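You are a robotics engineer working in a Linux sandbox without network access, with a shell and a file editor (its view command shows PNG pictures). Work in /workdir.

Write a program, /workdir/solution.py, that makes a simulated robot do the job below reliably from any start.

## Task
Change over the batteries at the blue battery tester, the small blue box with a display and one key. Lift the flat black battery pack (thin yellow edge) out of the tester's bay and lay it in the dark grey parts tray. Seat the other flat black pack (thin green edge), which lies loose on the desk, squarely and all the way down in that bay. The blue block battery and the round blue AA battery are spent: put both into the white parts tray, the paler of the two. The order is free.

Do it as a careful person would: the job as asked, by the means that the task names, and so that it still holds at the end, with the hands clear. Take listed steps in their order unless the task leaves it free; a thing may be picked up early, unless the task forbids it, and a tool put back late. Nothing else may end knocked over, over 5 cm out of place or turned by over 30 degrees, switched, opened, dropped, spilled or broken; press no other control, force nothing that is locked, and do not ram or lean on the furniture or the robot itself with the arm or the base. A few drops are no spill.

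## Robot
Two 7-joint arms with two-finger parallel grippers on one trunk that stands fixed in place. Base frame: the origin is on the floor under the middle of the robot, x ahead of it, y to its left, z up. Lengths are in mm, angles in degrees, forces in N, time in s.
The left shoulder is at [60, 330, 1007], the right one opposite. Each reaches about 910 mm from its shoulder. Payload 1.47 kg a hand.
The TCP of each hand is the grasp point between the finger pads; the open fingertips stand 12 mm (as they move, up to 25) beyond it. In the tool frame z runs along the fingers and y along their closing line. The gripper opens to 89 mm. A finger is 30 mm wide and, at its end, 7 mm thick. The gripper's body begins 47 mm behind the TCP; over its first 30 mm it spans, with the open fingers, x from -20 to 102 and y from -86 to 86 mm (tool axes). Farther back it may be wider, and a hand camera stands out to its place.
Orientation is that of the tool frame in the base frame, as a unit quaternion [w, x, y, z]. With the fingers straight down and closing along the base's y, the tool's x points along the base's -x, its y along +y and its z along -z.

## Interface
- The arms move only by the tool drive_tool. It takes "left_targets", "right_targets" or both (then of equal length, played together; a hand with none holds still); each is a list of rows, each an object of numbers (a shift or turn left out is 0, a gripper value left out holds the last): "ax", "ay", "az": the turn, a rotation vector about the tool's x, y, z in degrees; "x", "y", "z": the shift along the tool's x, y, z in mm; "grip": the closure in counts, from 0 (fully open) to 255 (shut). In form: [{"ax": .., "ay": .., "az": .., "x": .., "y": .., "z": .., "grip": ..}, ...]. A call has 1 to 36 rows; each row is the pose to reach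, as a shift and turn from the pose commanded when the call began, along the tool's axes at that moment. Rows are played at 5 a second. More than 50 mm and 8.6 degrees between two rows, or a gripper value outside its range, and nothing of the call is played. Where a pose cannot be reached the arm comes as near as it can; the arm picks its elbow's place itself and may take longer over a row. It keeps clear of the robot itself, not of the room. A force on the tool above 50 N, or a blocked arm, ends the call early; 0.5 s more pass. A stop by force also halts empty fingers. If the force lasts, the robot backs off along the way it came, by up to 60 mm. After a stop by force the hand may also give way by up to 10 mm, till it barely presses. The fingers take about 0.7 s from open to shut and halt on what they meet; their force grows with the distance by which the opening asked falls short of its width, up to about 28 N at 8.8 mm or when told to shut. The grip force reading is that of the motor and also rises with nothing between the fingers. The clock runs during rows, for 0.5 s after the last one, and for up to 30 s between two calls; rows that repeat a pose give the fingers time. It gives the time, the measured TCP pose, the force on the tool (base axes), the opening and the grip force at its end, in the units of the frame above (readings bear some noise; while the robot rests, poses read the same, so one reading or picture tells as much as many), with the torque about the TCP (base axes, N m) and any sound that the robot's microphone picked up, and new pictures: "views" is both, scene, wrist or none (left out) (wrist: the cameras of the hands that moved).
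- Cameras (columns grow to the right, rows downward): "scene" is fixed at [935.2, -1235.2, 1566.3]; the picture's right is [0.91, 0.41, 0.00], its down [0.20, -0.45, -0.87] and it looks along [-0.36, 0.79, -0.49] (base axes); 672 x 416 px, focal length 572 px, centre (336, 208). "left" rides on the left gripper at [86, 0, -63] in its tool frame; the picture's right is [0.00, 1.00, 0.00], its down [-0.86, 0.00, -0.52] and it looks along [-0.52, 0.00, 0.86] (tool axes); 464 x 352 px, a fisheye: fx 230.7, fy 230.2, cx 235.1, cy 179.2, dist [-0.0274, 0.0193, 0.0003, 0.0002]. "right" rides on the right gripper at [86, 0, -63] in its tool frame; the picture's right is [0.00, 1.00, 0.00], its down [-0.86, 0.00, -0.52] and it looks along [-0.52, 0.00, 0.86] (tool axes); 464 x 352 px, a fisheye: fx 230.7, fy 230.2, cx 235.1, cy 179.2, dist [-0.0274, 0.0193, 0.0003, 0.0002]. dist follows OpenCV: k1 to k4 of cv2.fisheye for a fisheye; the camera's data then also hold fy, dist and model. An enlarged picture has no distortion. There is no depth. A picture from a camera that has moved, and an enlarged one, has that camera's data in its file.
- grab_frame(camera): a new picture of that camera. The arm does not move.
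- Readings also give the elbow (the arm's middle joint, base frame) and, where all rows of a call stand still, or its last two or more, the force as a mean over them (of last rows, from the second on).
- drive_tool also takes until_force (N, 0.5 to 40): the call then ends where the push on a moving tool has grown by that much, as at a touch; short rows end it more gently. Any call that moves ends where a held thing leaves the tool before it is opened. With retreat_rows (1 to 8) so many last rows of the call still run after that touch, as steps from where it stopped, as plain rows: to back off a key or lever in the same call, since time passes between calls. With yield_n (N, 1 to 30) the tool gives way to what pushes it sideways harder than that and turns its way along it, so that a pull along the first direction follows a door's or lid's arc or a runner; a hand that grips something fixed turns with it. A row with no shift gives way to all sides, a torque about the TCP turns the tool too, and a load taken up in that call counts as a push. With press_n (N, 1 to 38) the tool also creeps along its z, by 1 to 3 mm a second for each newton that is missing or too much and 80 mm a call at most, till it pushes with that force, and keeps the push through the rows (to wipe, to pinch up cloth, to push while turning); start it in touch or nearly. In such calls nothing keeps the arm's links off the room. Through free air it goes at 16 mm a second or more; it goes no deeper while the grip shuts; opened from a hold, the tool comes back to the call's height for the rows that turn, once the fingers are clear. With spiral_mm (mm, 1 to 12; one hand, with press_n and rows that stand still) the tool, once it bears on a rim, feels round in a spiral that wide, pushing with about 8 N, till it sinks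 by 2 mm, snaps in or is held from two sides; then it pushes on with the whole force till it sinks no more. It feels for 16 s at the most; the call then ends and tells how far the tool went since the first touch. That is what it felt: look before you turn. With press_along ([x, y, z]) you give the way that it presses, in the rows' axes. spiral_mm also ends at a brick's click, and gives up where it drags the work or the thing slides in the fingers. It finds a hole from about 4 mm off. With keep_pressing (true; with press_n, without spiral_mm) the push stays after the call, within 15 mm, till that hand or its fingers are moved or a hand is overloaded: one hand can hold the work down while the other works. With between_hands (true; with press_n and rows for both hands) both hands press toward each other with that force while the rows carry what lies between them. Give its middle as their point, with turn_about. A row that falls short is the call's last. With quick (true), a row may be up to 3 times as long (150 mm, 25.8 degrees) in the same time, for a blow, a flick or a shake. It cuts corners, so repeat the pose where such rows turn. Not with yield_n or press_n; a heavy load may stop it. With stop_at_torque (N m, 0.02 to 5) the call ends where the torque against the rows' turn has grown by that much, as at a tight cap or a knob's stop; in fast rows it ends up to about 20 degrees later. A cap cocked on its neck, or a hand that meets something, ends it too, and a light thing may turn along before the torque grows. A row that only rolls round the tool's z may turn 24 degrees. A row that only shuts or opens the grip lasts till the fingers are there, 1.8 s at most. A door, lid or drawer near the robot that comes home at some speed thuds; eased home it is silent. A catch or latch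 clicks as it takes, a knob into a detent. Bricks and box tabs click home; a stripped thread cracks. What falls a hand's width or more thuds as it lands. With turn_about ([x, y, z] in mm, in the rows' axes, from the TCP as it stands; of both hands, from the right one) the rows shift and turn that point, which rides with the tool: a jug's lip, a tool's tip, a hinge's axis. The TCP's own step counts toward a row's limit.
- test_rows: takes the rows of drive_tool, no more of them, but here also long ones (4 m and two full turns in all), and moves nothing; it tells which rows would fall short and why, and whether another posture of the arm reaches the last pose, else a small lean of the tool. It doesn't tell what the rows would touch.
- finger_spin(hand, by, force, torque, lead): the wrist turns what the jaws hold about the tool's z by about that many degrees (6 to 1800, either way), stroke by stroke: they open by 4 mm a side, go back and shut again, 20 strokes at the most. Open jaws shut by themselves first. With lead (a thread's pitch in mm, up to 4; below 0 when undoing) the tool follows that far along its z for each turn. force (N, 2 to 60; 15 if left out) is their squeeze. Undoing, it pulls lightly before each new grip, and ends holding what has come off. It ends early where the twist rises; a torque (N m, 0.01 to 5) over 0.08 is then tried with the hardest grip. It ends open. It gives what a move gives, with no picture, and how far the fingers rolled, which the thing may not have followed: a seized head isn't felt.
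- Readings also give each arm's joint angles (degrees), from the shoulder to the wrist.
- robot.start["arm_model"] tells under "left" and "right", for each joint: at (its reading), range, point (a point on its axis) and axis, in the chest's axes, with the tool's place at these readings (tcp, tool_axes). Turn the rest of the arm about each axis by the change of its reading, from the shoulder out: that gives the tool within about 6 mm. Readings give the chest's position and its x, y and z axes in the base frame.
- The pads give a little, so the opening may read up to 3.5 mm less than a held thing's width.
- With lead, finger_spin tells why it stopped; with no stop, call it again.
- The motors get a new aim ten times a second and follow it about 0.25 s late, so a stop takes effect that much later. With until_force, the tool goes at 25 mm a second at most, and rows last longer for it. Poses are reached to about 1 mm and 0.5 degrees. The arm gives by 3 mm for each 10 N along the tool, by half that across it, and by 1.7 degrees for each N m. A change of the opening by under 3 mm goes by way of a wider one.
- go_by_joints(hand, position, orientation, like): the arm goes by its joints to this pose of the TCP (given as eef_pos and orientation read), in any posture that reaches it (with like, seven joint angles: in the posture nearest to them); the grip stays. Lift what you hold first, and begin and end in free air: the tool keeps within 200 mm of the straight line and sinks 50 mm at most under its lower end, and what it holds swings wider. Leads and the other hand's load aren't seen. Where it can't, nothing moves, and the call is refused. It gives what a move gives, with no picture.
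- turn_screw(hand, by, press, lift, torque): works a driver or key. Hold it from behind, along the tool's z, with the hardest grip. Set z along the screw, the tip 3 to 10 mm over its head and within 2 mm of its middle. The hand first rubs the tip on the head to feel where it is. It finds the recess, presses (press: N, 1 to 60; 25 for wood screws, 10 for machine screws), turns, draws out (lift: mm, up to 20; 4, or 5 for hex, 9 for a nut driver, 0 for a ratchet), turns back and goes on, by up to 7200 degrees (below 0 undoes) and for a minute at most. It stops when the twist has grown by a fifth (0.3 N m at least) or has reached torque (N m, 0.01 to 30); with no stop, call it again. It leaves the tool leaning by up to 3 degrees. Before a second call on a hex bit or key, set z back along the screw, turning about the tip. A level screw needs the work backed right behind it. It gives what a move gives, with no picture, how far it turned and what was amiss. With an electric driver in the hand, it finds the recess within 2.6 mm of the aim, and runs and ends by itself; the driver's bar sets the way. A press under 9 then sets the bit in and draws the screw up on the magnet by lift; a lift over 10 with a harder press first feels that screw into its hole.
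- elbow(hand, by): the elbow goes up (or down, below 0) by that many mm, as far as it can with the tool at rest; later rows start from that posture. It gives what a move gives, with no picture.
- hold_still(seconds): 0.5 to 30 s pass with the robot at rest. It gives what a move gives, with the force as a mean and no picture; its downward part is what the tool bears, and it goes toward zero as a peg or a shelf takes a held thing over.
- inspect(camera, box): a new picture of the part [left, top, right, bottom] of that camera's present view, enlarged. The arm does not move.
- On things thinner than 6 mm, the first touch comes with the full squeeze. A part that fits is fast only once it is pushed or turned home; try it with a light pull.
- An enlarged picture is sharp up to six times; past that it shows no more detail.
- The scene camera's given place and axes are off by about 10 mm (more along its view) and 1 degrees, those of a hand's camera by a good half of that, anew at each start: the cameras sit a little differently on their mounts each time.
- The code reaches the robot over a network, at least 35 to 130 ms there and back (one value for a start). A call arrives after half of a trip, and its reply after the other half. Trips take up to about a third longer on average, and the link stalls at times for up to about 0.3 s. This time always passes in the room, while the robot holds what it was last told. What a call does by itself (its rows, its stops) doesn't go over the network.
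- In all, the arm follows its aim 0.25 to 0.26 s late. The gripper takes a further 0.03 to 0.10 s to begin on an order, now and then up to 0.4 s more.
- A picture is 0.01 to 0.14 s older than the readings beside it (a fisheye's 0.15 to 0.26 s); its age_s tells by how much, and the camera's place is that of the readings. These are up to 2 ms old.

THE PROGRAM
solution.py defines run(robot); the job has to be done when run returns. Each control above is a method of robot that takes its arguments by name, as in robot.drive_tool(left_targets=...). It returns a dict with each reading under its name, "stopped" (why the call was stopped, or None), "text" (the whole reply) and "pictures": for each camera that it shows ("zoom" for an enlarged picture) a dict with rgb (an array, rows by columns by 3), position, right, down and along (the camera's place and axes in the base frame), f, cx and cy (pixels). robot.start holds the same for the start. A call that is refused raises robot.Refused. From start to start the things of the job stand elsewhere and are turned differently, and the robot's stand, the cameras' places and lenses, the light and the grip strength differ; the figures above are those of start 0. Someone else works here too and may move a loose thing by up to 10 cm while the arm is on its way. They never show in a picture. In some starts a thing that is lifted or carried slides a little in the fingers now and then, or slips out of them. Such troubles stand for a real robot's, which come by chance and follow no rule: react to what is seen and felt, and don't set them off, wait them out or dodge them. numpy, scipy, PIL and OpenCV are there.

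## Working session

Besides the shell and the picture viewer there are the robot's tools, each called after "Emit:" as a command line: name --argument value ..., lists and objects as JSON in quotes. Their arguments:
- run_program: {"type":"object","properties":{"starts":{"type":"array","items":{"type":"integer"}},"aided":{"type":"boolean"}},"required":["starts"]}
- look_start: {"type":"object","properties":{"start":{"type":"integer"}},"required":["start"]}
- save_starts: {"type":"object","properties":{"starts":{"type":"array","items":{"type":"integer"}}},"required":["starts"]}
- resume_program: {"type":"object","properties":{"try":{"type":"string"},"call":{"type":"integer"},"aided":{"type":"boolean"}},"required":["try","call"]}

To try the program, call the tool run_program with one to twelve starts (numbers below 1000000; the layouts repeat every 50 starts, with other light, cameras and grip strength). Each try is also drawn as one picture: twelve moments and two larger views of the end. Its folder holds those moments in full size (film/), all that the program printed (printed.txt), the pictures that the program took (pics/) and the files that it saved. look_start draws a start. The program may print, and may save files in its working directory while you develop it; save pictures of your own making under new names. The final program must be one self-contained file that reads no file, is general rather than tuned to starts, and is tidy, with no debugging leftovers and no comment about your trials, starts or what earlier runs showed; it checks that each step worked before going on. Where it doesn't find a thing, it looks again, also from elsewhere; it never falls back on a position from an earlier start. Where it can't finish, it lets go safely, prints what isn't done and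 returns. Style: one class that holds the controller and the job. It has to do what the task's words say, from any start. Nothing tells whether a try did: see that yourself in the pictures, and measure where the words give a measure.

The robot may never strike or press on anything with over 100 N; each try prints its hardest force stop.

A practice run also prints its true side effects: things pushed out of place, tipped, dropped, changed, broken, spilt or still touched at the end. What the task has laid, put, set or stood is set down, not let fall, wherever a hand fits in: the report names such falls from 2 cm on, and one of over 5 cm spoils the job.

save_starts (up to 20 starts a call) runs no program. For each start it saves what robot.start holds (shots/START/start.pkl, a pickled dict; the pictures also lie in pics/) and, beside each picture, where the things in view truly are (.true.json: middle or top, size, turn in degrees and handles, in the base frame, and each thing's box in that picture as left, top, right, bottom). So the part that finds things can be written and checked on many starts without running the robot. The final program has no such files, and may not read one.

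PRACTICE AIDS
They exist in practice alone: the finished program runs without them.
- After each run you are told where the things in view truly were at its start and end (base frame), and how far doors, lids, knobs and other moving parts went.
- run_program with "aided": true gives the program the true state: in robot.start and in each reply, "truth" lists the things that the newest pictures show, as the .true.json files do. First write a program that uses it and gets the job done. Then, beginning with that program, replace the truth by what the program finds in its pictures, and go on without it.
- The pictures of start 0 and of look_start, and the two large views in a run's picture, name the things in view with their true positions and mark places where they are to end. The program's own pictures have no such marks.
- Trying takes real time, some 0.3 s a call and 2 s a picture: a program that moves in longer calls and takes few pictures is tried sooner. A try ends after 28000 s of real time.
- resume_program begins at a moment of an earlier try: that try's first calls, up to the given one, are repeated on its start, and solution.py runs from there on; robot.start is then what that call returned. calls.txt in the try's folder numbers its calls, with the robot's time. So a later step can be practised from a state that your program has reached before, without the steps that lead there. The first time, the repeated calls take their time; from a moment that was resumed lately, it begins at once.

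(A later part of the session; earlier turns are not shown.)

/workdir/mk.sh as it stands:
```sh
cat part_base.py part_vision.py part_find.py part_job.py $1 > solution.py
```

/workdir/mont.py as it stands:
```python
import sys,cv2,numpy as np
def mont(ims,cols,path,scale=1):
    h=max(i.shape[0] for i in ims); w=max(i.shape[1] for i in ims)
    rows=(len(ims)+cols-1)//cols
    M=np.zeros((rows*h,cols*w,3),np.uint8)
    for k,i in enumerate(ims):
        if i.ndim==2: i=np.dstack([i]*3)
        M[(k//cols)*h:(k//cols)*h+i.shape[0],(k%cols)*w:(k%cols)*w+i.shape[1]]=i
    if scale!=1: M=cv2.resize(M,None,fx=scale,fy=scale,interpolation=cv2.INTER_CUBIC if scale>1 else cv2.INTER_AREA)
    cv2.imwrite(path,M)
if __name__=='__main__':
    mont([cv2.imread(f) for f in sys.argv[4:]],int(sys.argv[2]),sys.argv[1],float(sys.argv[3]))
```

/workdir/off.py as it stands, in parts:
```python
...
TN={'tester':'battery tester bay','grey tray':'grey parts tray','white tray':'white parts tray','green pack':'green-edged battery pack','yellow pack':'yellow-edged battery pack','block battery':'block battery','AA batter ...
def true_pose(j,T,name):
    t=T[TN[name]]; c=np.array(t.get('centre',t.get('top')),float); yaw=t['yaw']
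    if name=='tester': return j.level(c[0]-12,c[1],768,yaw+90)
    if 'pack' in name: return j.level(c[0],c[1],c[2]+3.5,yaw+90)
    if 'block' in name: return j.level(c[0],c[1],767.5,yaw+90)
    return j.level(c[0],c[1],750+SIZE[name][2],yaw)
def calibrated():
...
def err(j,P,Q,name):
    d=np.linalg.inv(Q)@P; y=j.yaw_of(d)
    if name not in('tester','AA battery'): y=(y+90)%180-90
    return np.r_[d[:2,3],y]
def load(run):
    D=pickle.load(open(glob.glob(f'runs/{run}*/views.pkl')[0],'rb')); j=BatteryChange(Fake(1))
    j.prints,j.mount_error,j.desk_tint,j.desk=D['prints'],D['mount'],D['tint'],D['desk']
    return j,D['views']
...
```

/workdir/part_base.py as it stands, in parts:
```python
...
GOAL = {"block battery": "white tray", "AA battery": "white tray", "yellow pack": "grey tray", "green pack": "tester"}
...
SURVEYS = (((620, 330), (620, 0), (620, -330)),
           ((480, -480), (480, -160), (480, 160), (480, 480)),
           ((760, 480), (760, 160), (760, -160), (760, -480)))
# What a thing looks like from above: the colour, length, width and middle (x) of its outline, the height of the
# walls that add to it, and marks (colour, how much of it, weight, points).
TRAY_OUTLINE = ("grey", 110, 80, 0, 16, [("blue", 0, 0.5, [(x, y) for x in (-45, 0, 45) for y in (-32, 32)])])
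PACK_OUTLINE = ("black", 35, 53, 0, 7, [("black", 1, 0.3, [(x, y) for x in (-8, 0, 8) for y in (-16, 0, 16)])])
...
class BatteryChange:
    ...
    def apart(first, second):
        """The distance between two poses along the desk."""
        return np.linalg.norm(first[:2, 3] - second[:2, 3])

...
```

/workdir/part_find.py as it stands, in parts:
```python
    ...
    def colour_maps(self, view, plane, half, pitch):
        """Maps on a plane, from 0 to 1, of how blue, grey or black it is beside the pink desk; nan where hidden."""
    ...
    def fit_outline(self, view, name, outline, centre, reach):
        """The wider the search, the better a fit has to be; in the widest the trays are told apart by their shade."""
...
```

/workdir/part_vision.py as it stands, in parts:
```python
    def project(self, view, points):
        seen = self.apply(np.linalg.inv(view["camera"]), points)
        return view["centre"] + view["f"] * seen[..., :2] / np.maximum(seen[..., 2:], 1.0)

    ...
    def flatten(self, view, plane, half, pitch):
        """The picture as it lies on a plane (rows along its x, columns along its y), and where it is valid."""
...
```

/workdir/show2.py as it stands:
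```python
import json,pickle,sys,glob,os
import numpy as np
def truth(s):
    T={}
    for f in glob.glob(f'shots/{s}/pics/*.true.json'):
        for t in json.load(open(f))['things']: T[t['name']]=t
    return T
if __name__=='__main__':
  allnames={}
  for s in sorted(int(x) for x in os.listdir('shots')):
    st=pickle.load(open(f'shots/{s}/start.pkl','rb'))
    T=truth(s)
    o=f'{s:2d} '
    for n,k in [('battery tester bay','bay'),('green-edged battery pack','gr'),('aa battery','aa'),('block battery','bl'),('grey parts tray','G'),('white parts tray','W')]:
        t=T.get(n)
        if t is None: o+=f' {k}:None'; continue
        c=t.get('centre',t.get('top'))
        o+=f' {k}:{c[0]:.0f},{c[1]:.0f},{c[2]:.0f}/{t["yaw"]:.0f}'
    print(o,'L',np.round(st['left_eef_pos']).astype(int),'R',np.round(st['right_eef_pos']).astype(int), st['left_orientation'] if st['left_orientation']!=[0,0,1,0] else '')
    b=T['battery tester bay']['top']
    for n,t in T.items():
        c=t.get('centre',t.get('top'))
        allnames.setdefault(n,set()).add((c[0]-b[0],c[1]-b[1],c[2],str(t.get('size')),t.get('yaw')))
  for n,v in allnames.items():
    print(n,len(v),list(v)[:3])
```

```bash
cd /workdir && cat > t14.py <<'E'
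import glob,re,numpy as np,sys
R=[]
for f in sorted(glob.glob('runs/*/log.txt')):
    if f[5:8] in ('019','015') : continue
    for l in open(f):
        m=re.search(r'locate #(\d+) \w (\w+) tray (12|120) (.*)',l)
        if not m: continue
        if m[4].startswith('NO'): print(f[5:17],m[1],m[2],m[3],'NO'); continue
        a=re.match(r'\[\s*([-\d.]+)\s+([-\d.]+)\s+[-\d.]+\s*\] yaw ([-\d.]+).*true \[([-\d.]+), ([-\d.]+).*yaw ([-\d.]+) tilt',m[4])
        if not a: continue
        x,y,w,X,Y,W=map(float,a.groups()); c,s=np.cos(np.radians(W)),np.sin(np.radians(W))
        R.append((np.hypot(x-X,y-Y),f[5:17],m[1],m[2],m[3],round(c*(x-X)+s*(y-Y),1),round(-s*(x-X)+c*(y-Y),1),round((w-W+90)%180-90,1)))
R.sort(reverse=True); print(len(R),np.percentile([r[0] for r in R],[50,75,90,95]))
for r in R[:14]: print(round(r[0],1),*r[1:])
E
python3 t14.py
```

```text
010_start51/ 41 white 12 NO
010_start51/ 41 white 120 NO
010_start51/ 47 white 12 NO
010_start51/ 47 white 120 NO
010_start51/ 53 white 12 NO
010_start51/ 53 white 120 NO
010_start51/ 64 white 12 NO
010_start51/ 64 white 120 NO
010_start51/ 70 white 12 NO
010_start51/ 70 white 120 NO
010_start51/ 71 white 120 NO
010_start51/ 149 white 120 NO
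010_start51/ 159 white 12 NO
010_start51/ 159 white 120 NO
010_start51/ 160 white 120 NO
010_start51/ 166 white 12 NO
010_start51/ 166 white 120 NO
010_start51/ 167 white 120 NO
010_start51/ 173 white 12 NO
010_start51/ 173 white 120 NO
010_start51/ 174 white 120 NO
010_start51/ 180 white 12 NO
010_start51/ 180 white 120 NO
010_start51/ 181 white 120 NO
010_start51/ 187 white 12 NO
010_start51/ 187 white 120 NO
010_start51/ 188 white 120 NO
010_start51/ 194 white 12 NO
010_start51/ 194 white 120 NO
010_start51/ 195 white 120 NO
010_start51/ 281 white 120 NO
010_start51/ 286 white 120 NO
010_start51/ 292 white 12 NO
010_start51/ 292 white 120 NO
010_start51/ 293 white 120 NO
010_start51/ 299 white 12 NO
010_start51/ 299 white 120 NO
010_start51/ 300 white 120 NO
010_start51/ 306 white 12 NO
010_start51/ 306 white 120 NO
010_start51/ 307 white 120 NO
010_start51/ 313 white 12 NO
010_start51/ 313 white 120 NO
010_start51/ 314 white 120 NO
010_start51/ 320 white 12 NO
010_start51/ 320 white 120 NO
010_start51/ 321 white 120 NO
010_start51/ 327 white 12 NO
010_start51/ 327 white 120 NO
010_start51/ 328 white 120 NO
016_start207 33 white 12 NO
017_start212 31 white 12 NO
017_start212 33 white 12 NO
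017_start212 34 white 120 NO
125 [1.21655251 4.98196748 6.27233473 6.68800046]
27.7 016_start207 32 white 120 15.7 -22.9 -89.4
8.5 016_start207 31 white 12 0.2 -8.5 0.1
7.2 016_start224 31 white 12 0.3 -7.2 -0.7
7.1 025_start509 26 white 12 -0.1 7.1 0.5
6.9 017_start245 31 white 12 -0.2 6.9 -0.4
6.7 014_start224 31 white 12 0.5 -6.7 0.2
6.7 013_start141 26 white 12 -0.2 -6.7 0.3
6.6 017_start245 46 white 12 -0.2 6.6 -0.2
6.6 018_start245 46 white 12 -0.3 6.5 -0.5
6.5 013_start148 26 white 12 -0.3 -6.5 -0.1
6.5 013_start141 27 white 120 -0.0 -6.5 1.2
6.4 013_start158 36 white 12 -1.1 -6.3 -0.4
6.3 020_start302 26 white 12 0.1 6.3 -0.1
6.2 020_start302 36 white 12 -0.1 6.2 0.2
```

```bash
cd /workdir; sh mk.sh dev_log.py
```

```text
(no output)
```

Emit:
run_program --starts '[509,224,207,141]' --aided true

```text
start 509: the program ran to its end; ended at 375 s after 291 calls; force stops 0; side effects: none; picture: runs/026_start509/film.png
truly, at the start (base frame, mm): yellow-edged battery pack middle [782.0, -100.0, 767.0], turned -90.0 degrees; grey parts tray top [495.0, -254.0, 751.0], turned -69.0 degrees; green-edged battery pack middle [573.0, -87.0, 753.0], turned -81.0 degrees; battery tester bay top [782.0, -100.0, 764.0], turned -90.0 degrees; block battery middle [666.0, 200.0, 759.0], turned -90.0 degrees; white parts tray top [594.0, 375.0, 751.0], turned 15.0 degrees; aa battery middle [682.0, -75.0, 757.0], turned 135.0 degrees; parts tray middle [495.0, -254.0, 758.0], turned -69.0 degrees; parts tray middle [594.0, 375.0, 758.0], turned 15.0 degrees; battery tester middle [770.0, -100.0, 759.0], turned -90.0 degrees; red circuit board middle [765.0, -320.0, 753.0], turned -90.0 degrees
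truly, at the end (base frame, mm): yellow-edged battery pack middle [494.0, -254.0, 755.0], turned 133.0 degrees; grey parts tray top [495.0, -254.0, 751.0], turned -69.0 degrees; green-edged battery pack middle [783.0, -100.0, 767.0], turned -89.0 degrees; battery tester bay top [783.0, -100.0, 764.0], turned -90.0 degrees; block battery middle [615.0, 382.0, 760.0], turned -166.0 degrees; white parts tray top [594.0, 375.0, 751.0], turned 15.0 degrees; aa battery middle [568.0, 369.0, 759.0], turned -75.0 degrees; parts tray middle [594.0, 375.0, 758.0], turned 15.0 degrees; parts tray middle [495.0, -254.0, 758.0], turned -69.0 degrees
truly, parts that move: tweezer leg turns from 0 (shut) to 4 (open) degrees: -0 at the start, -0 to -0 on the way, -0 at the end; swivel cap turns from 0 (shut) to 360 (open) degrees: -0 at the start, -0 to -0 on the way, -0 at the end; test key slides from 0 (shut) to 2 (open) mm: -0 at the start, -0 to -0 on the way, -0 at the end; thumb stick turns from 0 (shut) to 20 (open) degrees: 0 at the start, 0 to 0 on the way, 0 at the end; ribbon cable turns from 0 (shut) to 50 (open) degrees: 0.1 at the start, 0.1 to 0.1 on the way, 0.1 at the end; ribbon loop turns from 0 (shut) to 50 (open) degrees: -0 at the start, -0 to -0 on the way, -0 at the end; flex contact pad turns from 0 (shut) to 50 (open) degrees: 2.1 at the start, 2.1 to 2.1 on the way, 2.1 at the end; thumb stick turns from 0 (shut) to 20 (open) degrees: 0 at the start, 0 to 0 on the way, 0 at the end
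block battery: the fingers have missed it
Done: all four batteries are seen in their places.

start 224: the program ran to its end; ended at 354 s after 280 calls; force stops 0; side effects: none; picture: runs/026_start224/film.png
truly, at the start (base frame, mm): yellow-edged battery pack middle [832.0, -100.0, 767.0], turned -90.0 degrees; grey parts tray top [692.0, -385.0, 751.0], turned -137.0 degrees; green-edged battery pack middle [613.0, -112.0, 753.0], turned 4.0 degrees; battery tester bay top [832.0, -100.0, 764.0], turned -90.0 degrees; block battery middle [716.0, 200.0, 759.0], turned -90.0 degrees; white parts tray top [711.0, 350.0, 751.0], turned -10.0 degrees; aa battery middle [720.0, -12.0, 757.0], turned -54.0 degrees; parts tray middle [711.0, 350.0, 758.0], turned -10.0 degrees; parts tray middle [692.0, -385.0, 758.0], turned -137.0 degrees
truly, at the end (base frame, mm): yellow-edged battery pack middle [692.0, -388.0, 755.0], turned -150.0 degrees; grey parts tray top [692.0, -385.0, 751.0], turned -137.0 degrees; green-edged battery pack middle [833.0, -101.0, 767.0], turned -90.0 degrees; battery tester bay top [833.0, -101.0, 764.0], turned -90.0 degrees; block battery middle [730.0, 344.0, 760.0], turned -9.0 degrees; white parts tray top [711.0, 350.0, 751.0], turned -10.0 degrees; aa battery middle [694.0, 352.0, 759.0], turned 80.0 degrees; parts tray middle [692.0, -385.0, 758.0], turned -137.0 degrees
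truly, parts that move: test key slides from 0 (shut) to 2 (open) mm: -0 at the start, -0 to -0 on the way, -0 at the end; tweezer leg turns from 0 (shut) to 4 (open) degrees: -0 at the start, -0 to -0 on the way, -0 at the end; swivel cap turns from 0 (shut) to 360 (open) degrees: -0 at the start, -0 to -0 on the way, -0 at the end; thumb stick turns from 0 (shut) to 20 (open) degrees: 0 at the start, 0 to 0 on the way, 0 at the end; top pedestal drawer slides from 0 (shut) to 455 (open) mm: 0 at the start, 0 to 0 on the way, 0 at the end; thumb stick turns from 0 (shut) to 20 (open) degrees: 0 at the start, 0 to 0 on the way, 0 at the end; flex contact pad turns from 0 (shut) to 50 (open) degrees: 2.1 at the start, 2.1 to 2.1 on the way, 2.1 at the end; thumb stick turns from 0 (shut) to 20 (open) degrees: 0 at the start, 0 to 0 on the way, 0 at the end
green pack: the fingers have missed it
Done: all four batteries are seen in their places.

start 207: the program ran to its end; ended at 307 s after 233 calls; force stops 0; side effects: none; picture: runs/026_start207/film.png
truly, at the start (base frame, mm): yellow-edged battery pack middle [782.0, -100.0, 767.0], turned -90.0 degrees; grey parts tray top [542.0, -336.0, 751.0], turned 140.0 degrees; green-edged battery pack middle [588.0, 27.0, 753.0], turned -85.0 degrees; battery tester bay top [782.0, -100.0, 764.0], turned -90.0 degrees; block battery middle [666.0, 200.0, 759.0], turned -90.0 degrees; white parts tray top [587.0, 316.0, 751.0], turned -151.0 degrees; aa battery middle [695.0, 75.0, 757.0], turned 143.0 degrees; parts tray middle [542.0, -336.0, 758.0], turned 140.0 degrees; parts tray middle [587.0, 316.0, 758.0], turned -151.0 degrees; test key middle [745.0, -124.0, 768.0], slid to -0.0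 (shut 0.0, open 2.0); red circuit board middle [765.0, -320.0, 753.0], turned -90.0 degrees; battery tester middle [770.0, -100.0, 759.0], turned -90.0 degrees; antistatic brush middle [748.0, -424.0, 758.0], turned -82.0 degrees
truly, at the end (base frame, mm): yellow-edged battery pack middle [541.0, -337.0, 755.0], turned 140.0 degrees; grey parts tray top [542.0, -336.0, 751.0], turned 140.0 degrees; green-edged battery pack middle [782.0, -101.0, 767.0], turned -90.0 degrees; battery tester bay top [782.0, -101.0, 764.0], turned -90.0 degrees; block battery middle [602.0, 326.0, 760.0], turned -151.0 degrees; white parts tray top [587.0, 316.0, 751.0], turned -151.0 degrees; aa battery middle [564.0, 302.0, 759.0], turned 119.0 degrees; parts tray middle [542.0, -336.0, 758.0], turned 140.0 degrees; parts tray middle [587.0, 316.0, 758.0], turned -151.0 degrees
truly, parts that move: test key slides from 0 (shut) to 2 (open) mm: -0 at the start, -0 to -0 on the way, -0 at the end; tweezer leg turns from 0 (shut) to 4 (open) degrees: -0 at the start, -0 to -0 on the way, -0 at the end; swivel cap turns from 0 (shut) to 360 (open) degrees: -0 at the start, -0 to -0 on the way, -0 at the end; flex contact pad turns from 0 (shut) to 50 (open) degrees: 2.1 at the start, 2.1 to 2.1 on the way, 2.1 at the end; thumb stick turns from 0 (shut) to 20 (open) degrees: 0 at the start, 0 to 0 on the way, 0 at the end; ribbon loop turns from 0 (shut) to 50 (open) degrees: -0 at the start, -0 to -0 on the way, -0 at the end; thumb stick turns from 0 (shut) to 20 (open) degrees: 0 at the start, 0 to 0 on the way, 0 at the end; thumb stick turns from 0 (shut) to 20 (open) degrees: 0 at the start, 0 to 0 on the way, 0 at the end
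Done: all four batteries are seen in their places.

start 141: the program ran to its end; ended at 361 s after 283 calls; force stops 0; side effects: none; picture: runs/026_start141/film.png
truly, at the start (base frame, mm): yellow-edged battery pack middle [732.0, -150.0, 767.0], turned -90.0 degrees; grey parts tray top [548.0, -164.0, 751.0], turned -8.0 degrees; green-edged battery pack middle [450.0, -258.0, 753.0], turned 117.0 degrees; battery tester bay top [732.0, -150.0, 764.0], turned -90.0 degrees; block battery middle [616.0, 150.0, 759.0], turned -90.0 degrees; white parts tray top [458.0, 12.0, 751.0], turned -179.0 degrees; aa battery middle [635.0, -43.0, 757.0], turned -17.0 degrees; parts tray middle [548.0, -164.0, 758.0], turned -8.0 degrees; parts tray middle [458.0, 12.0, 758.0], turned -179.0 degrees; red circuit board middle [715.0, -370.0, 753.0], turned -90.0 degrees; test key middle [695.0, -174.0, 768.0], slid to -0.0 (shut 0.0, open 2.0); antistatic brush middle [698.0, -474.0, 758.0], turned -82.0 degrees; battery tester middle [720.0, -150.0, 759.0], turned -90.0 degrees
truly, at the end (base frame, mm): yellow-edged battery pack middle [549.0, -166.0, 755.0], turned -8.0 degrees; grey parts tray top [548.0, -164.0, 751.0], turned -8.0 degrees; green-edged battery pack middle [731.0, -151.0, 767.0], turned -90.0 degrees; battery tester bay top [732.0, -152.0, 764.0], turned -90.0 degrees; block battery middle [476.0, 22.0, 760.0], turned -178.0 degrees; white parts tray top [458.0, 12.0, 751.0], turned -179.0 degrees; aa battery middle [430.0, 12.0, 759.0], turned 90.0 degrees; antistatic brush middle [698.0, -474.0, 758.0], turned -82.0 degrees; cordless soldering iron middle [728.0, 617.0, 762.0], turned -90.0 degrees
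truly, parts that move: test key slides from 0 (shut) to 2 (open) mm: -0 at the start, -0 to -0 on the way, -0 at the end; tweezer leg turns from 0 (shut) to 4 (open) degrees: -0 at the start, -0 to -0 on the way, -0 at the end; swivel cap turns from 0 (shut) to 360 (open) degrees: -0 at the start, -0 to -0 on the way, -0 at the end; thumb stick turns from 0 (shut) to 20 (open) degrees: 0 at the start, 0 to 0 on the way, 0 at the end; ribbon cable turns from 0 (shut) to 50 (open) degrees: 0.1 at the start, 0.1 to 0.1 on the way, 0.1 at the end; ribbon loop turns from 0 (shut) to 50 (open) degrees: -0 at the start, -0 to -0 on the way, -0 at the end; thumb stick turns from 0 (shut) to 20 (open) degrees: 0 at the start, 0 to 0 on the way, 0 at the end; flex contact pad turns from 0 (shut) to 50 (open) degrees: 2.1 at the start, 2.1 to 2.1 on the way, 2.1 at the end
green pack: it is no longer where it was
Done: all four batteries are seen in their places.
```

```bash
cd /workdir && sh mk.sh && grep -H -E "tray (12|120) " runs/026_*/log.txt | sed -e 's/  */ /g' -e 's/tilt.*true/true/' -e 's/ tilt.*//' -e 's/runs.026_//' -e 's/.log.txt.*locate//' | cut -c1-130
```

```text
start141 #26 l white tray 12 [458.1 19.6 765.8] yaw 1.6 true [458.0, 12.0, 751.0] yaw -179.0
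start141 #27 l white tray 120 [457.9 19.1 765.8] yaw 2.4 true [458.0, 12.0, 751.0] yaw -179.0
start141 #28 l white tray 12 [458.1 17.7 765.8] yaw 0.9 true [458.0, 12.0, 751.0] yaw -179.0
start141 #38 r white tray 12 [458.8 10.9 765.8] yaw 0.6 true [458.0, 12.0, 751.0] yaw -179.0
start141 #48 r grey tray 12 [ 548.9 -165.1 765.8] yaw 172.6 true [548.0, -164.0, 751.0] yaw -8.0
start207 #26 l white tray 12 [584.2 321.5 766. ] yaw 29.0 true [587.0, 316.0, 751.0] yaw -151.0
start207 #36 l white tray 12 [583.6 321.6 766. ] yaw 28.9 true [587.0, 316.0, 751.0] yaw -151.0
start207 #46 r grey tray 12 [ 541.7 -335.1 766. ] yaw 139.4 true [542.0, -336.0, 751.0] yaw 140.0
start224 #26 l white tray 12 [711. 348.9 766. ] yaw 171.3 true [711.0, 350.0, 751.0] yaw -10.0
start224 #36 l white tray 12 [710.7 347.8 766. ] yaw 172.2 true [711.0, 350.0, 751.0] yaw -10.0
start224 #46 r grey tray 12 [ 690.6 -386.3 766. ] yaw 43.1 true [692.0, -385.0, 751.0] yaw -137.0
start509 #31 l white tray 12 [592. 383. 766.3] yaw 15.2 true [594.0, 375.0, 751.0] yaw 15.0
start509 #32 l white tray 120 [585.9 395.6 766.3] yaw -74.4 true [594.0, 375.0, 751.0] yaw 15.0
start509 #33 l white tray 12 [593.9 375.2 766.3] yaw 14.5 true [594.0, 375.0, 751.0] yaw 15.0
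start509 #34 l white tray 120 [593.2 375.4 766.3] yaw 15.7 true [594.0, 375.0, 751.0] yaw 15.0
start509 #35 l white tray 12 [593.8 376.3 766.3] yaw 14.6 true [594.0, 375.0, 751.0] yaw 15.0
start509 #45 l white tray 12 [594.9 371. 766.3] yaw 14.6 true [594.0, 375.0, 751.0] yaw 15.0
start509 #55 r grey tray 12 [ 494.7 -253.1 766.3] yaw -69.5 true [495.0, -254.0, 751.0] yaw -69.0
```

```bash
cd /workdir && cat > t15.py <<'E'
from off import *
ims=[]
for run,k in [('026_start509',31),('026_start509',32),('026_start207',26),('026_start141',26)]:
    j,V=load(run); v=V[k]; name='white tray'; P=true_pose(j,v['truth'],name); pitch=.4
    P[2,3]=j.desk+16
    M=j.colour_maps(v,P,76,pitch); rgb,ok=j.flatten(v,P,76,pitch)
    a=np.clip(255*(rgb/np.percentile(rgb,99.5))**.7,0,255).astype(np.uint8)[...,::-1].copy()
    g=cv2.cvtColor((np.nan_to_num(M['grey'],nan=0)*255).astype(np.uint8),cv2.COLOR_GRAY2BGR); g[ok==0]=(120,0,0)
    n=a.shape[0]//2
    for im in (a,g): cv2.rectangle(im,(n-100,n-137),(n+100,n+137),(0,0,255),1)
    ims.append(np.vstack([a,g])); print(run,k,np.linalg.inv(P)[:3]@v['camera'][:,3])
cv2.imwrite('v/a.png',np.hstack(ims))
E
python3 t15.py
```

```text
026_start509 31 [  18.28 -109.06  125.74]
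026_start509 32 [  18.28 -109.06  125.74]
026_start207 26 [-17.21  85.71 101.87]
026_start141 26 [-16.3   95.15 111.47]
```

View /workdir/v/a.png

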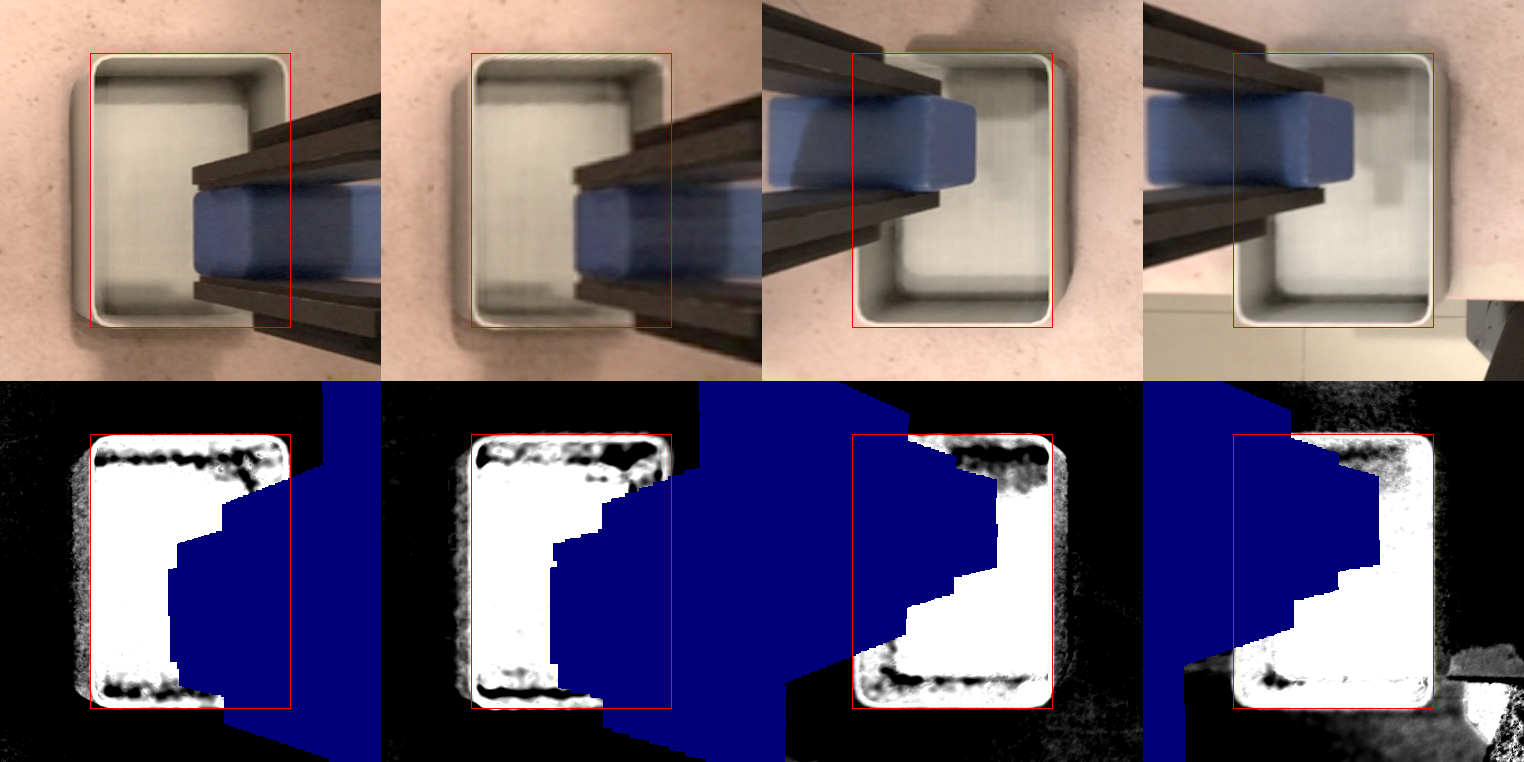

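```bash
cd /workdir && cat > t16.py <<'E'
from off import *
from multiprocessing import Pool
def variant(w): return ("grey",110,80,0,w,TRAY_OUTLINE[5])
WALLS=(16,10,8,6)
def one(run):
    j,V=load(run); out=[]
    for k,v in enumerate(V):
        for name in ('white tray','grey tray'):
            if name not in v['things'] or TN[name] not in v['truth']: continue
            P=true_pose(j,v['truth'],name)
            px=j.project(v,P[:3,3]); h,w=v['rgb'].shape[:2]
            if np.linalg.norm(px-(w/2,h/2))>0.2*w or j.apart(v['camera'],P)>260: continue
            if v['holding'] and GOAL[v['holding'][0]]!=name: continue
            row=[]
            for wl in WALLS:
                F=sorted(j.fit_outline(v,name,variant(wl),P[:2,3],12),key=lambda f:-f[0])
                row.append((F[0][0],*err(j,F[0][1],P,name)) if F else (0,99,99,99))
            out.append((run,k,name,bool(v['holding']),np.array(row)))
    return out
if __name__=='__main__':
    runs=[r.split('/')[1] for r in sorted(glob.glob('runs/*/views.pkl'))]
    R=sum(Pool(2).map(one,runs),[])
    for name in ('white tray','grey tray'):
        for hold in (True,False):
            A=np.array([r[4] for r in R if r[2]==name and r[3]==hold]); print(name,'holding' if hold else 'empty',len(A))
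            for i,wl in enumerate(WALLS):
                d=np.hypot(A[:,i,1],A[:,i,2]); print(f'  wall {wl}: score min {A[:,i,0].min():.2f} median {np.median(A[:,i,0]):.2f}  miss median {np.median(d):.1f} max {d.max():.1f} yaw max {np.abs(A[:,i,3]).max():.1f}')
E
time python3 t16.py
```

```text
white tray holding 14
  wall 16: score min 0.58 median 0.75  miss median 6.0 max 8.5 yaw max 2.2
  wall 10: score min 0.51 median 0.76  miss median 3.4 max 5.2 yaw max 1.2
  wall 8: score min 0.55 median 0.76  miss median 2.4 max 4.1 yaw max 1.7
  wall 6: score min 0.67 median 0.77  miss median 1.9 max 3.6 yaw max 2.0
white tray empty 70
  wall 16: score min 0.57 median 0.87  miss median 0.5 max 1.8 yaw max 1.1
  wall 10: score min 0.57 median 0.87  miss median 0.5 max 1.8 yaw max 1.1
  wall 8: score min 0.57 median 0.87  miss median 0.5 max 1.8 yaw max 1.1
  wall 6: score min 0.57 median 0.87  miss median 0.5 max 1.8 yaw max 1.1
grey tray holding 4
  wall 16: score min 0.51 median 0.79  miss median 1.2 max 1.9 yaw max 0.5
  wall 10: score min 0.50 median 0.79  miss median 1.4 max 1.8 yaw max 0.8
  wall 8: score min 0.50 median 0.78  miss median 1.5 max 1.8 yaw max 0.6
  wall 6: score min 0.50 median 0.78  miss median 1.6 max 2.8 yaw max 0.7
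grey tray empty 41
  wall 16: score min 0.67 median 0.96  miss median 1.4 max 2.1 yaw max 1.3
  wall 10: score min 0.67 median 0.96  miss median 1.4 max 2.1 yaw max 1.1
  wall 8: score min 0.67 median 0.96  miss median 1.4 max 2.1 yaw max 1.2
  wall 6: score min 0.67 median 0.96  miss median 1.4 max 2.1 yaw max 1.2
real	0m15.690s
user	0m26.663s
sys	0m2.940s
```

```bash
cd /workdir && cat > t17.py <<'E'
from off import *
from show2 import truth
from multiprocessing import Pool
def variant(w): return ("grey",110,80,0,w,TRAY_OUTLINE[5])
def sets():
    for n,j,D in calibrated(): yield n,j,list(zip(D['survey'],SURVEYS[0])),truth(n%50)
    for f in sorted(glob.glob('runs/*/views.pkl')):
        run=f.split('/')[1]; j,V=load(run); n=int(run.split('start')[1]); yield n,j,list(zip(V[16:19],SURVEYS[0])),truth(n%50)
def one(a):
    n,j,S,T=a; s=f'{n:4d}'
    for name in ('white tray','grey tray'):
        P=true_pose(j,T,name)
        for wl in (16,8):
            F=sorted([f for v,c in S for f in j.fit_outline(v,name,variant(wl),c,240)],key=lambda f:-f[0])
            good=[f for f in F if j.apart(f[1],P)<8 and abs(err(j,f[1],P,name)[2])<8]; bad=[f for f in F if j.apart(f[1],P)>40]
            s+=f" | {name[0]}{wl}: {good[0][0] if good else 0:.2f} ({j.apart(good[0][1],P) if good else 99:.1f}) vs {bad[0][0] if bad else 0:.2f}"
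    return s
if __name__=='__main__':
    A=list(sets())
    def at(i): return one(A[i])
    for s in Pool(2).map(at,range(len(A))): print(s)
E
time python3 t17.py
```

```text
 103 | w16: 0.71 (6.3) vs 0.00 | w8: 0.93 (6.3) vs 0.00 | g16: 0.00 (99.0) vs 0.00 | g8: 0.00 (99.0) vs 0.00
  65 | w16: 0.00 (99.0) vs 0.00 | w8: 0.74 (5.7) vs 0.00 | g16: 0.80 (3.3) vs 0.00 | g8: 0.80 (2.5) vs 0.00
 106 | w16: 0.00 (99.0) vs 0.00 | w8: 0.00 (99.0) vs 0.00 | g16: 0.00 (99.0) vs 0.00 | g8: 0.75 (1.5) vs 0.00
 113 | w16: 0.00 (99.0) vs 0.00 | w8: 0.00 (99.0) vs 0.00 | g16: 0.82 (1.7) vs 0.00 | g8: 0.89 (1.1) vs 0.00
 131 | w16: 0.78 (2.6) vs 0.00 | w8: 0.77 (1.7) vs 0.00 | g16: 0.00 (99.0) vs 0.00 | g8: 0.00 (99.0) vs 0.00
 149 | w16: 0.83 (0.7) vs 0.00 | w8: 0.80 (1.3) vs 0.00 | g16: 0.00 (99.0) vs 0.00 | g8: 0.00 (99.0) vs 0.00
  72 | w16: 0.00 (99.0) vs 0.00 | w8: 0.00 (99.0) vs 0.00 | g16: 0.00 (99.0) vs 0.00 | g8: 0.00 (99.0) vs 0.00
  80 | w16: 0.00 (99.0) vs 0.00 | w8: 0.00 (99.0) vs 0.00 | g16: 0.00 (99.0) vs 0.00 | g8: 0.00 (99.0) vs 0.00
  88 | w16: 0.00 (99.0) vs 0.00 | w8: 0.00 (99.0) vs 0.00 | g16: 0.00 (99.0) vs 0.00 | g8: 0.00 (99.0) vs 0.00
  91 | w16: 0.00 (99.0) vs 0.00 | w8: 0.00 (99.0) vs 0.00 | g16: 0.91 (7.3) vs 0.00 | g8: 0.96 (6.8) vs 0.00
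  96 | w16: 0.00 (99.0) vs 0.00 | w8: 0.00 (99.0) vs 0.00 | g16: 0.00 (99.0) vs 0.00 | g8: 0.00 (99.0) vs 0.00
  98 | w16: 0.00 (99.0) vs 0.00 | w8: 0.00 (99.0) vs 0.00 | g16: 0.79 (7.3) vs 0.00 | g8: 0.89 (4.9) vs 0.00
 141 | w16: 0.78 (0.3) vs 0.00 | w8: 0.70 (0.9) vs 0.00 | g16: 0.90 (0.6) vs 0.00 | g8: 0.91 (1.2) vs 0.00
 207 | w16: 0.90 (0.5) vs 0.00 | w8: 0.90 (0.5) vs 0.00 | g16: 0.87 (1.0) vs 0.00 | g8: 0.87 (0.9) vs 0.00
 224 | w16: 0.72 (0.7) vs 0.00 | w8: 0.67 (0.6) vs 0.00 | g16: 0.97 (1.7) vs 0.00 | g8: 0.96 (1.7) vs 0.00
 509 | w16: 0.68 (0.4) vs 0.00 | w8: 0.69 (0.2) vs 0.00 | g16: 0.65 (2.6) vs 0.00 | g8: 0.63 (1.5) vs 0.00
real	0m15.273s
user	0m27.987s
sys	0m0.563s
```

```bash
cd /workdir && python3 - <<'E'
s=open('t17.py').read()
s=s.replace("yield n,j,list(zip(D['survey'],SURVEYS[0])),truth(n%50)","yield n,j,[(v,mid(j,v)) for v in D['survey']],truth(n%50)")
s=s.replace("def sets():","def mid(j,v):\n    c=v['camera']; d=c[:3,:3]@np.r_[(np.array(v['rgb'].shape[1::-1])/2-v['centre'])/v['f'],1]; return (c[:3,3]+d*(j.desk-c[2,3])/d[2])[:2]\ndef sets():")
s=s.replace("    for n,j,D in calibrated(): yield","    for n,j,D in calibrated(): print(n,len(D['survey']),[mid(j,v).round() for v in D['survey']]) if n==103 else 0; yield")
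open('t17.py','w').write(s)
E
python3 t17.py
```

```text
103 3 [array([685.,  -6.]), array([ 685., -335.]), array([683., 330.])]
 103 | w16: 0.73 (1.3) vs 0.00 | w8: 0.93 (6.2) vs 0.00 | g16: 0.86 (2.0) vs 0.00 | g8: 0.80 (2.0) vs 0.00
  65 | w16: 0.72 (1.2) vs 0.00 | w8: 0.71 (1.2) vs 0.00 | g16: 0.94 (3.2) vs 0.00 | g8: 0.91 (3.8) vs 0.00
 106 | w16: 0.96 (0.7) vs 0.00 | w8: 0.96 (0.7) vs 0.00 | g16: 0.78 (1.7) vs 0.00 | g8: 0.80 (1.6) vs 0.00
 113 | w16: 0.90 (0.9) vs 0.00 | w8: 0.89 (0.9) vs 0.00 | g16: 0.93 (0.7) vs 0.00 | g8: 0.91 (1.2) vs 0.00
 131 | w16: 0.83 (1.6) vs 0.00 | w8: 0.78 (2.0) vs 0.00 | g16: 0.59 (1.1) vs 0.00 | g8: 0.58 (2.3) vs 0.00
 149 | w16: 0.90 (2.5) vs 0.00 | w8: 0.80 (1.4) vs 0.00 | g16: 0.67 (0.6) vs 0.00 | g8: 0.67 (1.0) vs 0.00
  72 | w16: 0.88 (1.5) vs 0.00 | w8: 0.85 (1.1) vs 0.00 | g16: 0.91 (0.9) vs 0.00 | g8: 0.92 (0.8) vs 0.00
  80 | w16: 0.90 (1.2) vs 0.00 | w8: 0.88 (1.4) vs 0.00 | g16: 0.94 (1.1) vs 0.00 | g8: 0.95 (1.7) vs 0.00
  88 | w16: 0.75 (0.9) vs 0.59 | w8: 0.72 (0.7) vs 0.00 | g16: 0.91 (1.2) vs 0.00 | g8: 0.91 (1.2) vs 0.00
  91 | w16: 0.75 (5.9) vs 0.00 | w8: 0.64 (6.9) vs 0.00 | g16: 0.91 (7.3) vs 0.00 | g8: 0.91 (7.2) vs 0.00
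  96 | w16: 0.97 (1.0) vs 0.51 | w8: 0.97 (1.0) vs 0.00 | g16: 0.95 (2.1) vs 0.00 | g8: 0.95 (1.7) vs 0.00
  98 | w16: 0.79 (2.3) vs 0.00 | w8: 0.79 (2.2) vs 0.00 | g16: 0.98 (1.4) vs 0.00 | g8: 0.98 (1.6) vs 0.00
 141 | w16: 0.78 (0.3) vs 0.00 | w8: 0.70 (0.9) vs 0.00 | g16: 0.90 (0.6) vs 0.00 | g8: 0.91 (1.2) vs 0.00
 207 | w16: 0.90 (0.5) vs 0.00 | w8: 0.90 (0.5) vs 0.00 | g16: 0.87 (1.0) vs 0.00 | g8: 0.87 (0.9) vs 0.00
 224 | w16: 0.72 (0.7) vs 0.00 | w8: 0.67 (0.6) vs 0.00 | g16: 0.97 (1.7) vs 0.00 | g8: 0.96 (1.7) vs 0.00
 509 | w16: 0.68 (0.4) vs 0.00 | w8: 0.69 (0.2) vs 0.00 | g16: 0.65 (2.6) vs 0.00 | g8: 0.63 (1.5) vs 0.00
```

```bash
cd /workdir && python3 - <<'E'
s=open('part_base.py').read()
old='''# walls that add to it, and marks (colour, how much of it, weight, points).
TRAY_OUTLINE = ("grey", 110, 80, 0, 16, '''
new='''# walls that add to it, and marks (colour, how much of it, weight, points). A tray's outer walls may take on the
# desk's colour, so half of their height counts.
TRAY_OUTLINE = ("grey", 110, 80, 0, 8, '''
assert s.count(old)==1
open('part_base.py','w').write(s.replace(old,new))
E
sh mk.sh && diff final_021.py solution.py; cp solution.py final_027.py; awk 'length>120' solution.py | wc -l
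```

```text
47,48c47,49
< # walls that add to it, and marks (colour, how much of it, weight, points).
< TRAY_OUTLINE = ("grey", 110, 80, 0, 16, [("blue", 0, 0.5, [(x, y) for x in (-45, 0, 45) for y in (-32, 32)])])
---
> # walls that add to it, and marks (colour, how much of it, weight, points). A tray's outer walls may take on the
> # desk's colour, so half of their height counts.
> TRAY_OUTLINE = ("grey", 110, 80, 0, 8, [("blue", 0, 0.5, [(x, y) for x in (-45, 0, 45) for y in (-32, 32)])])
0
```

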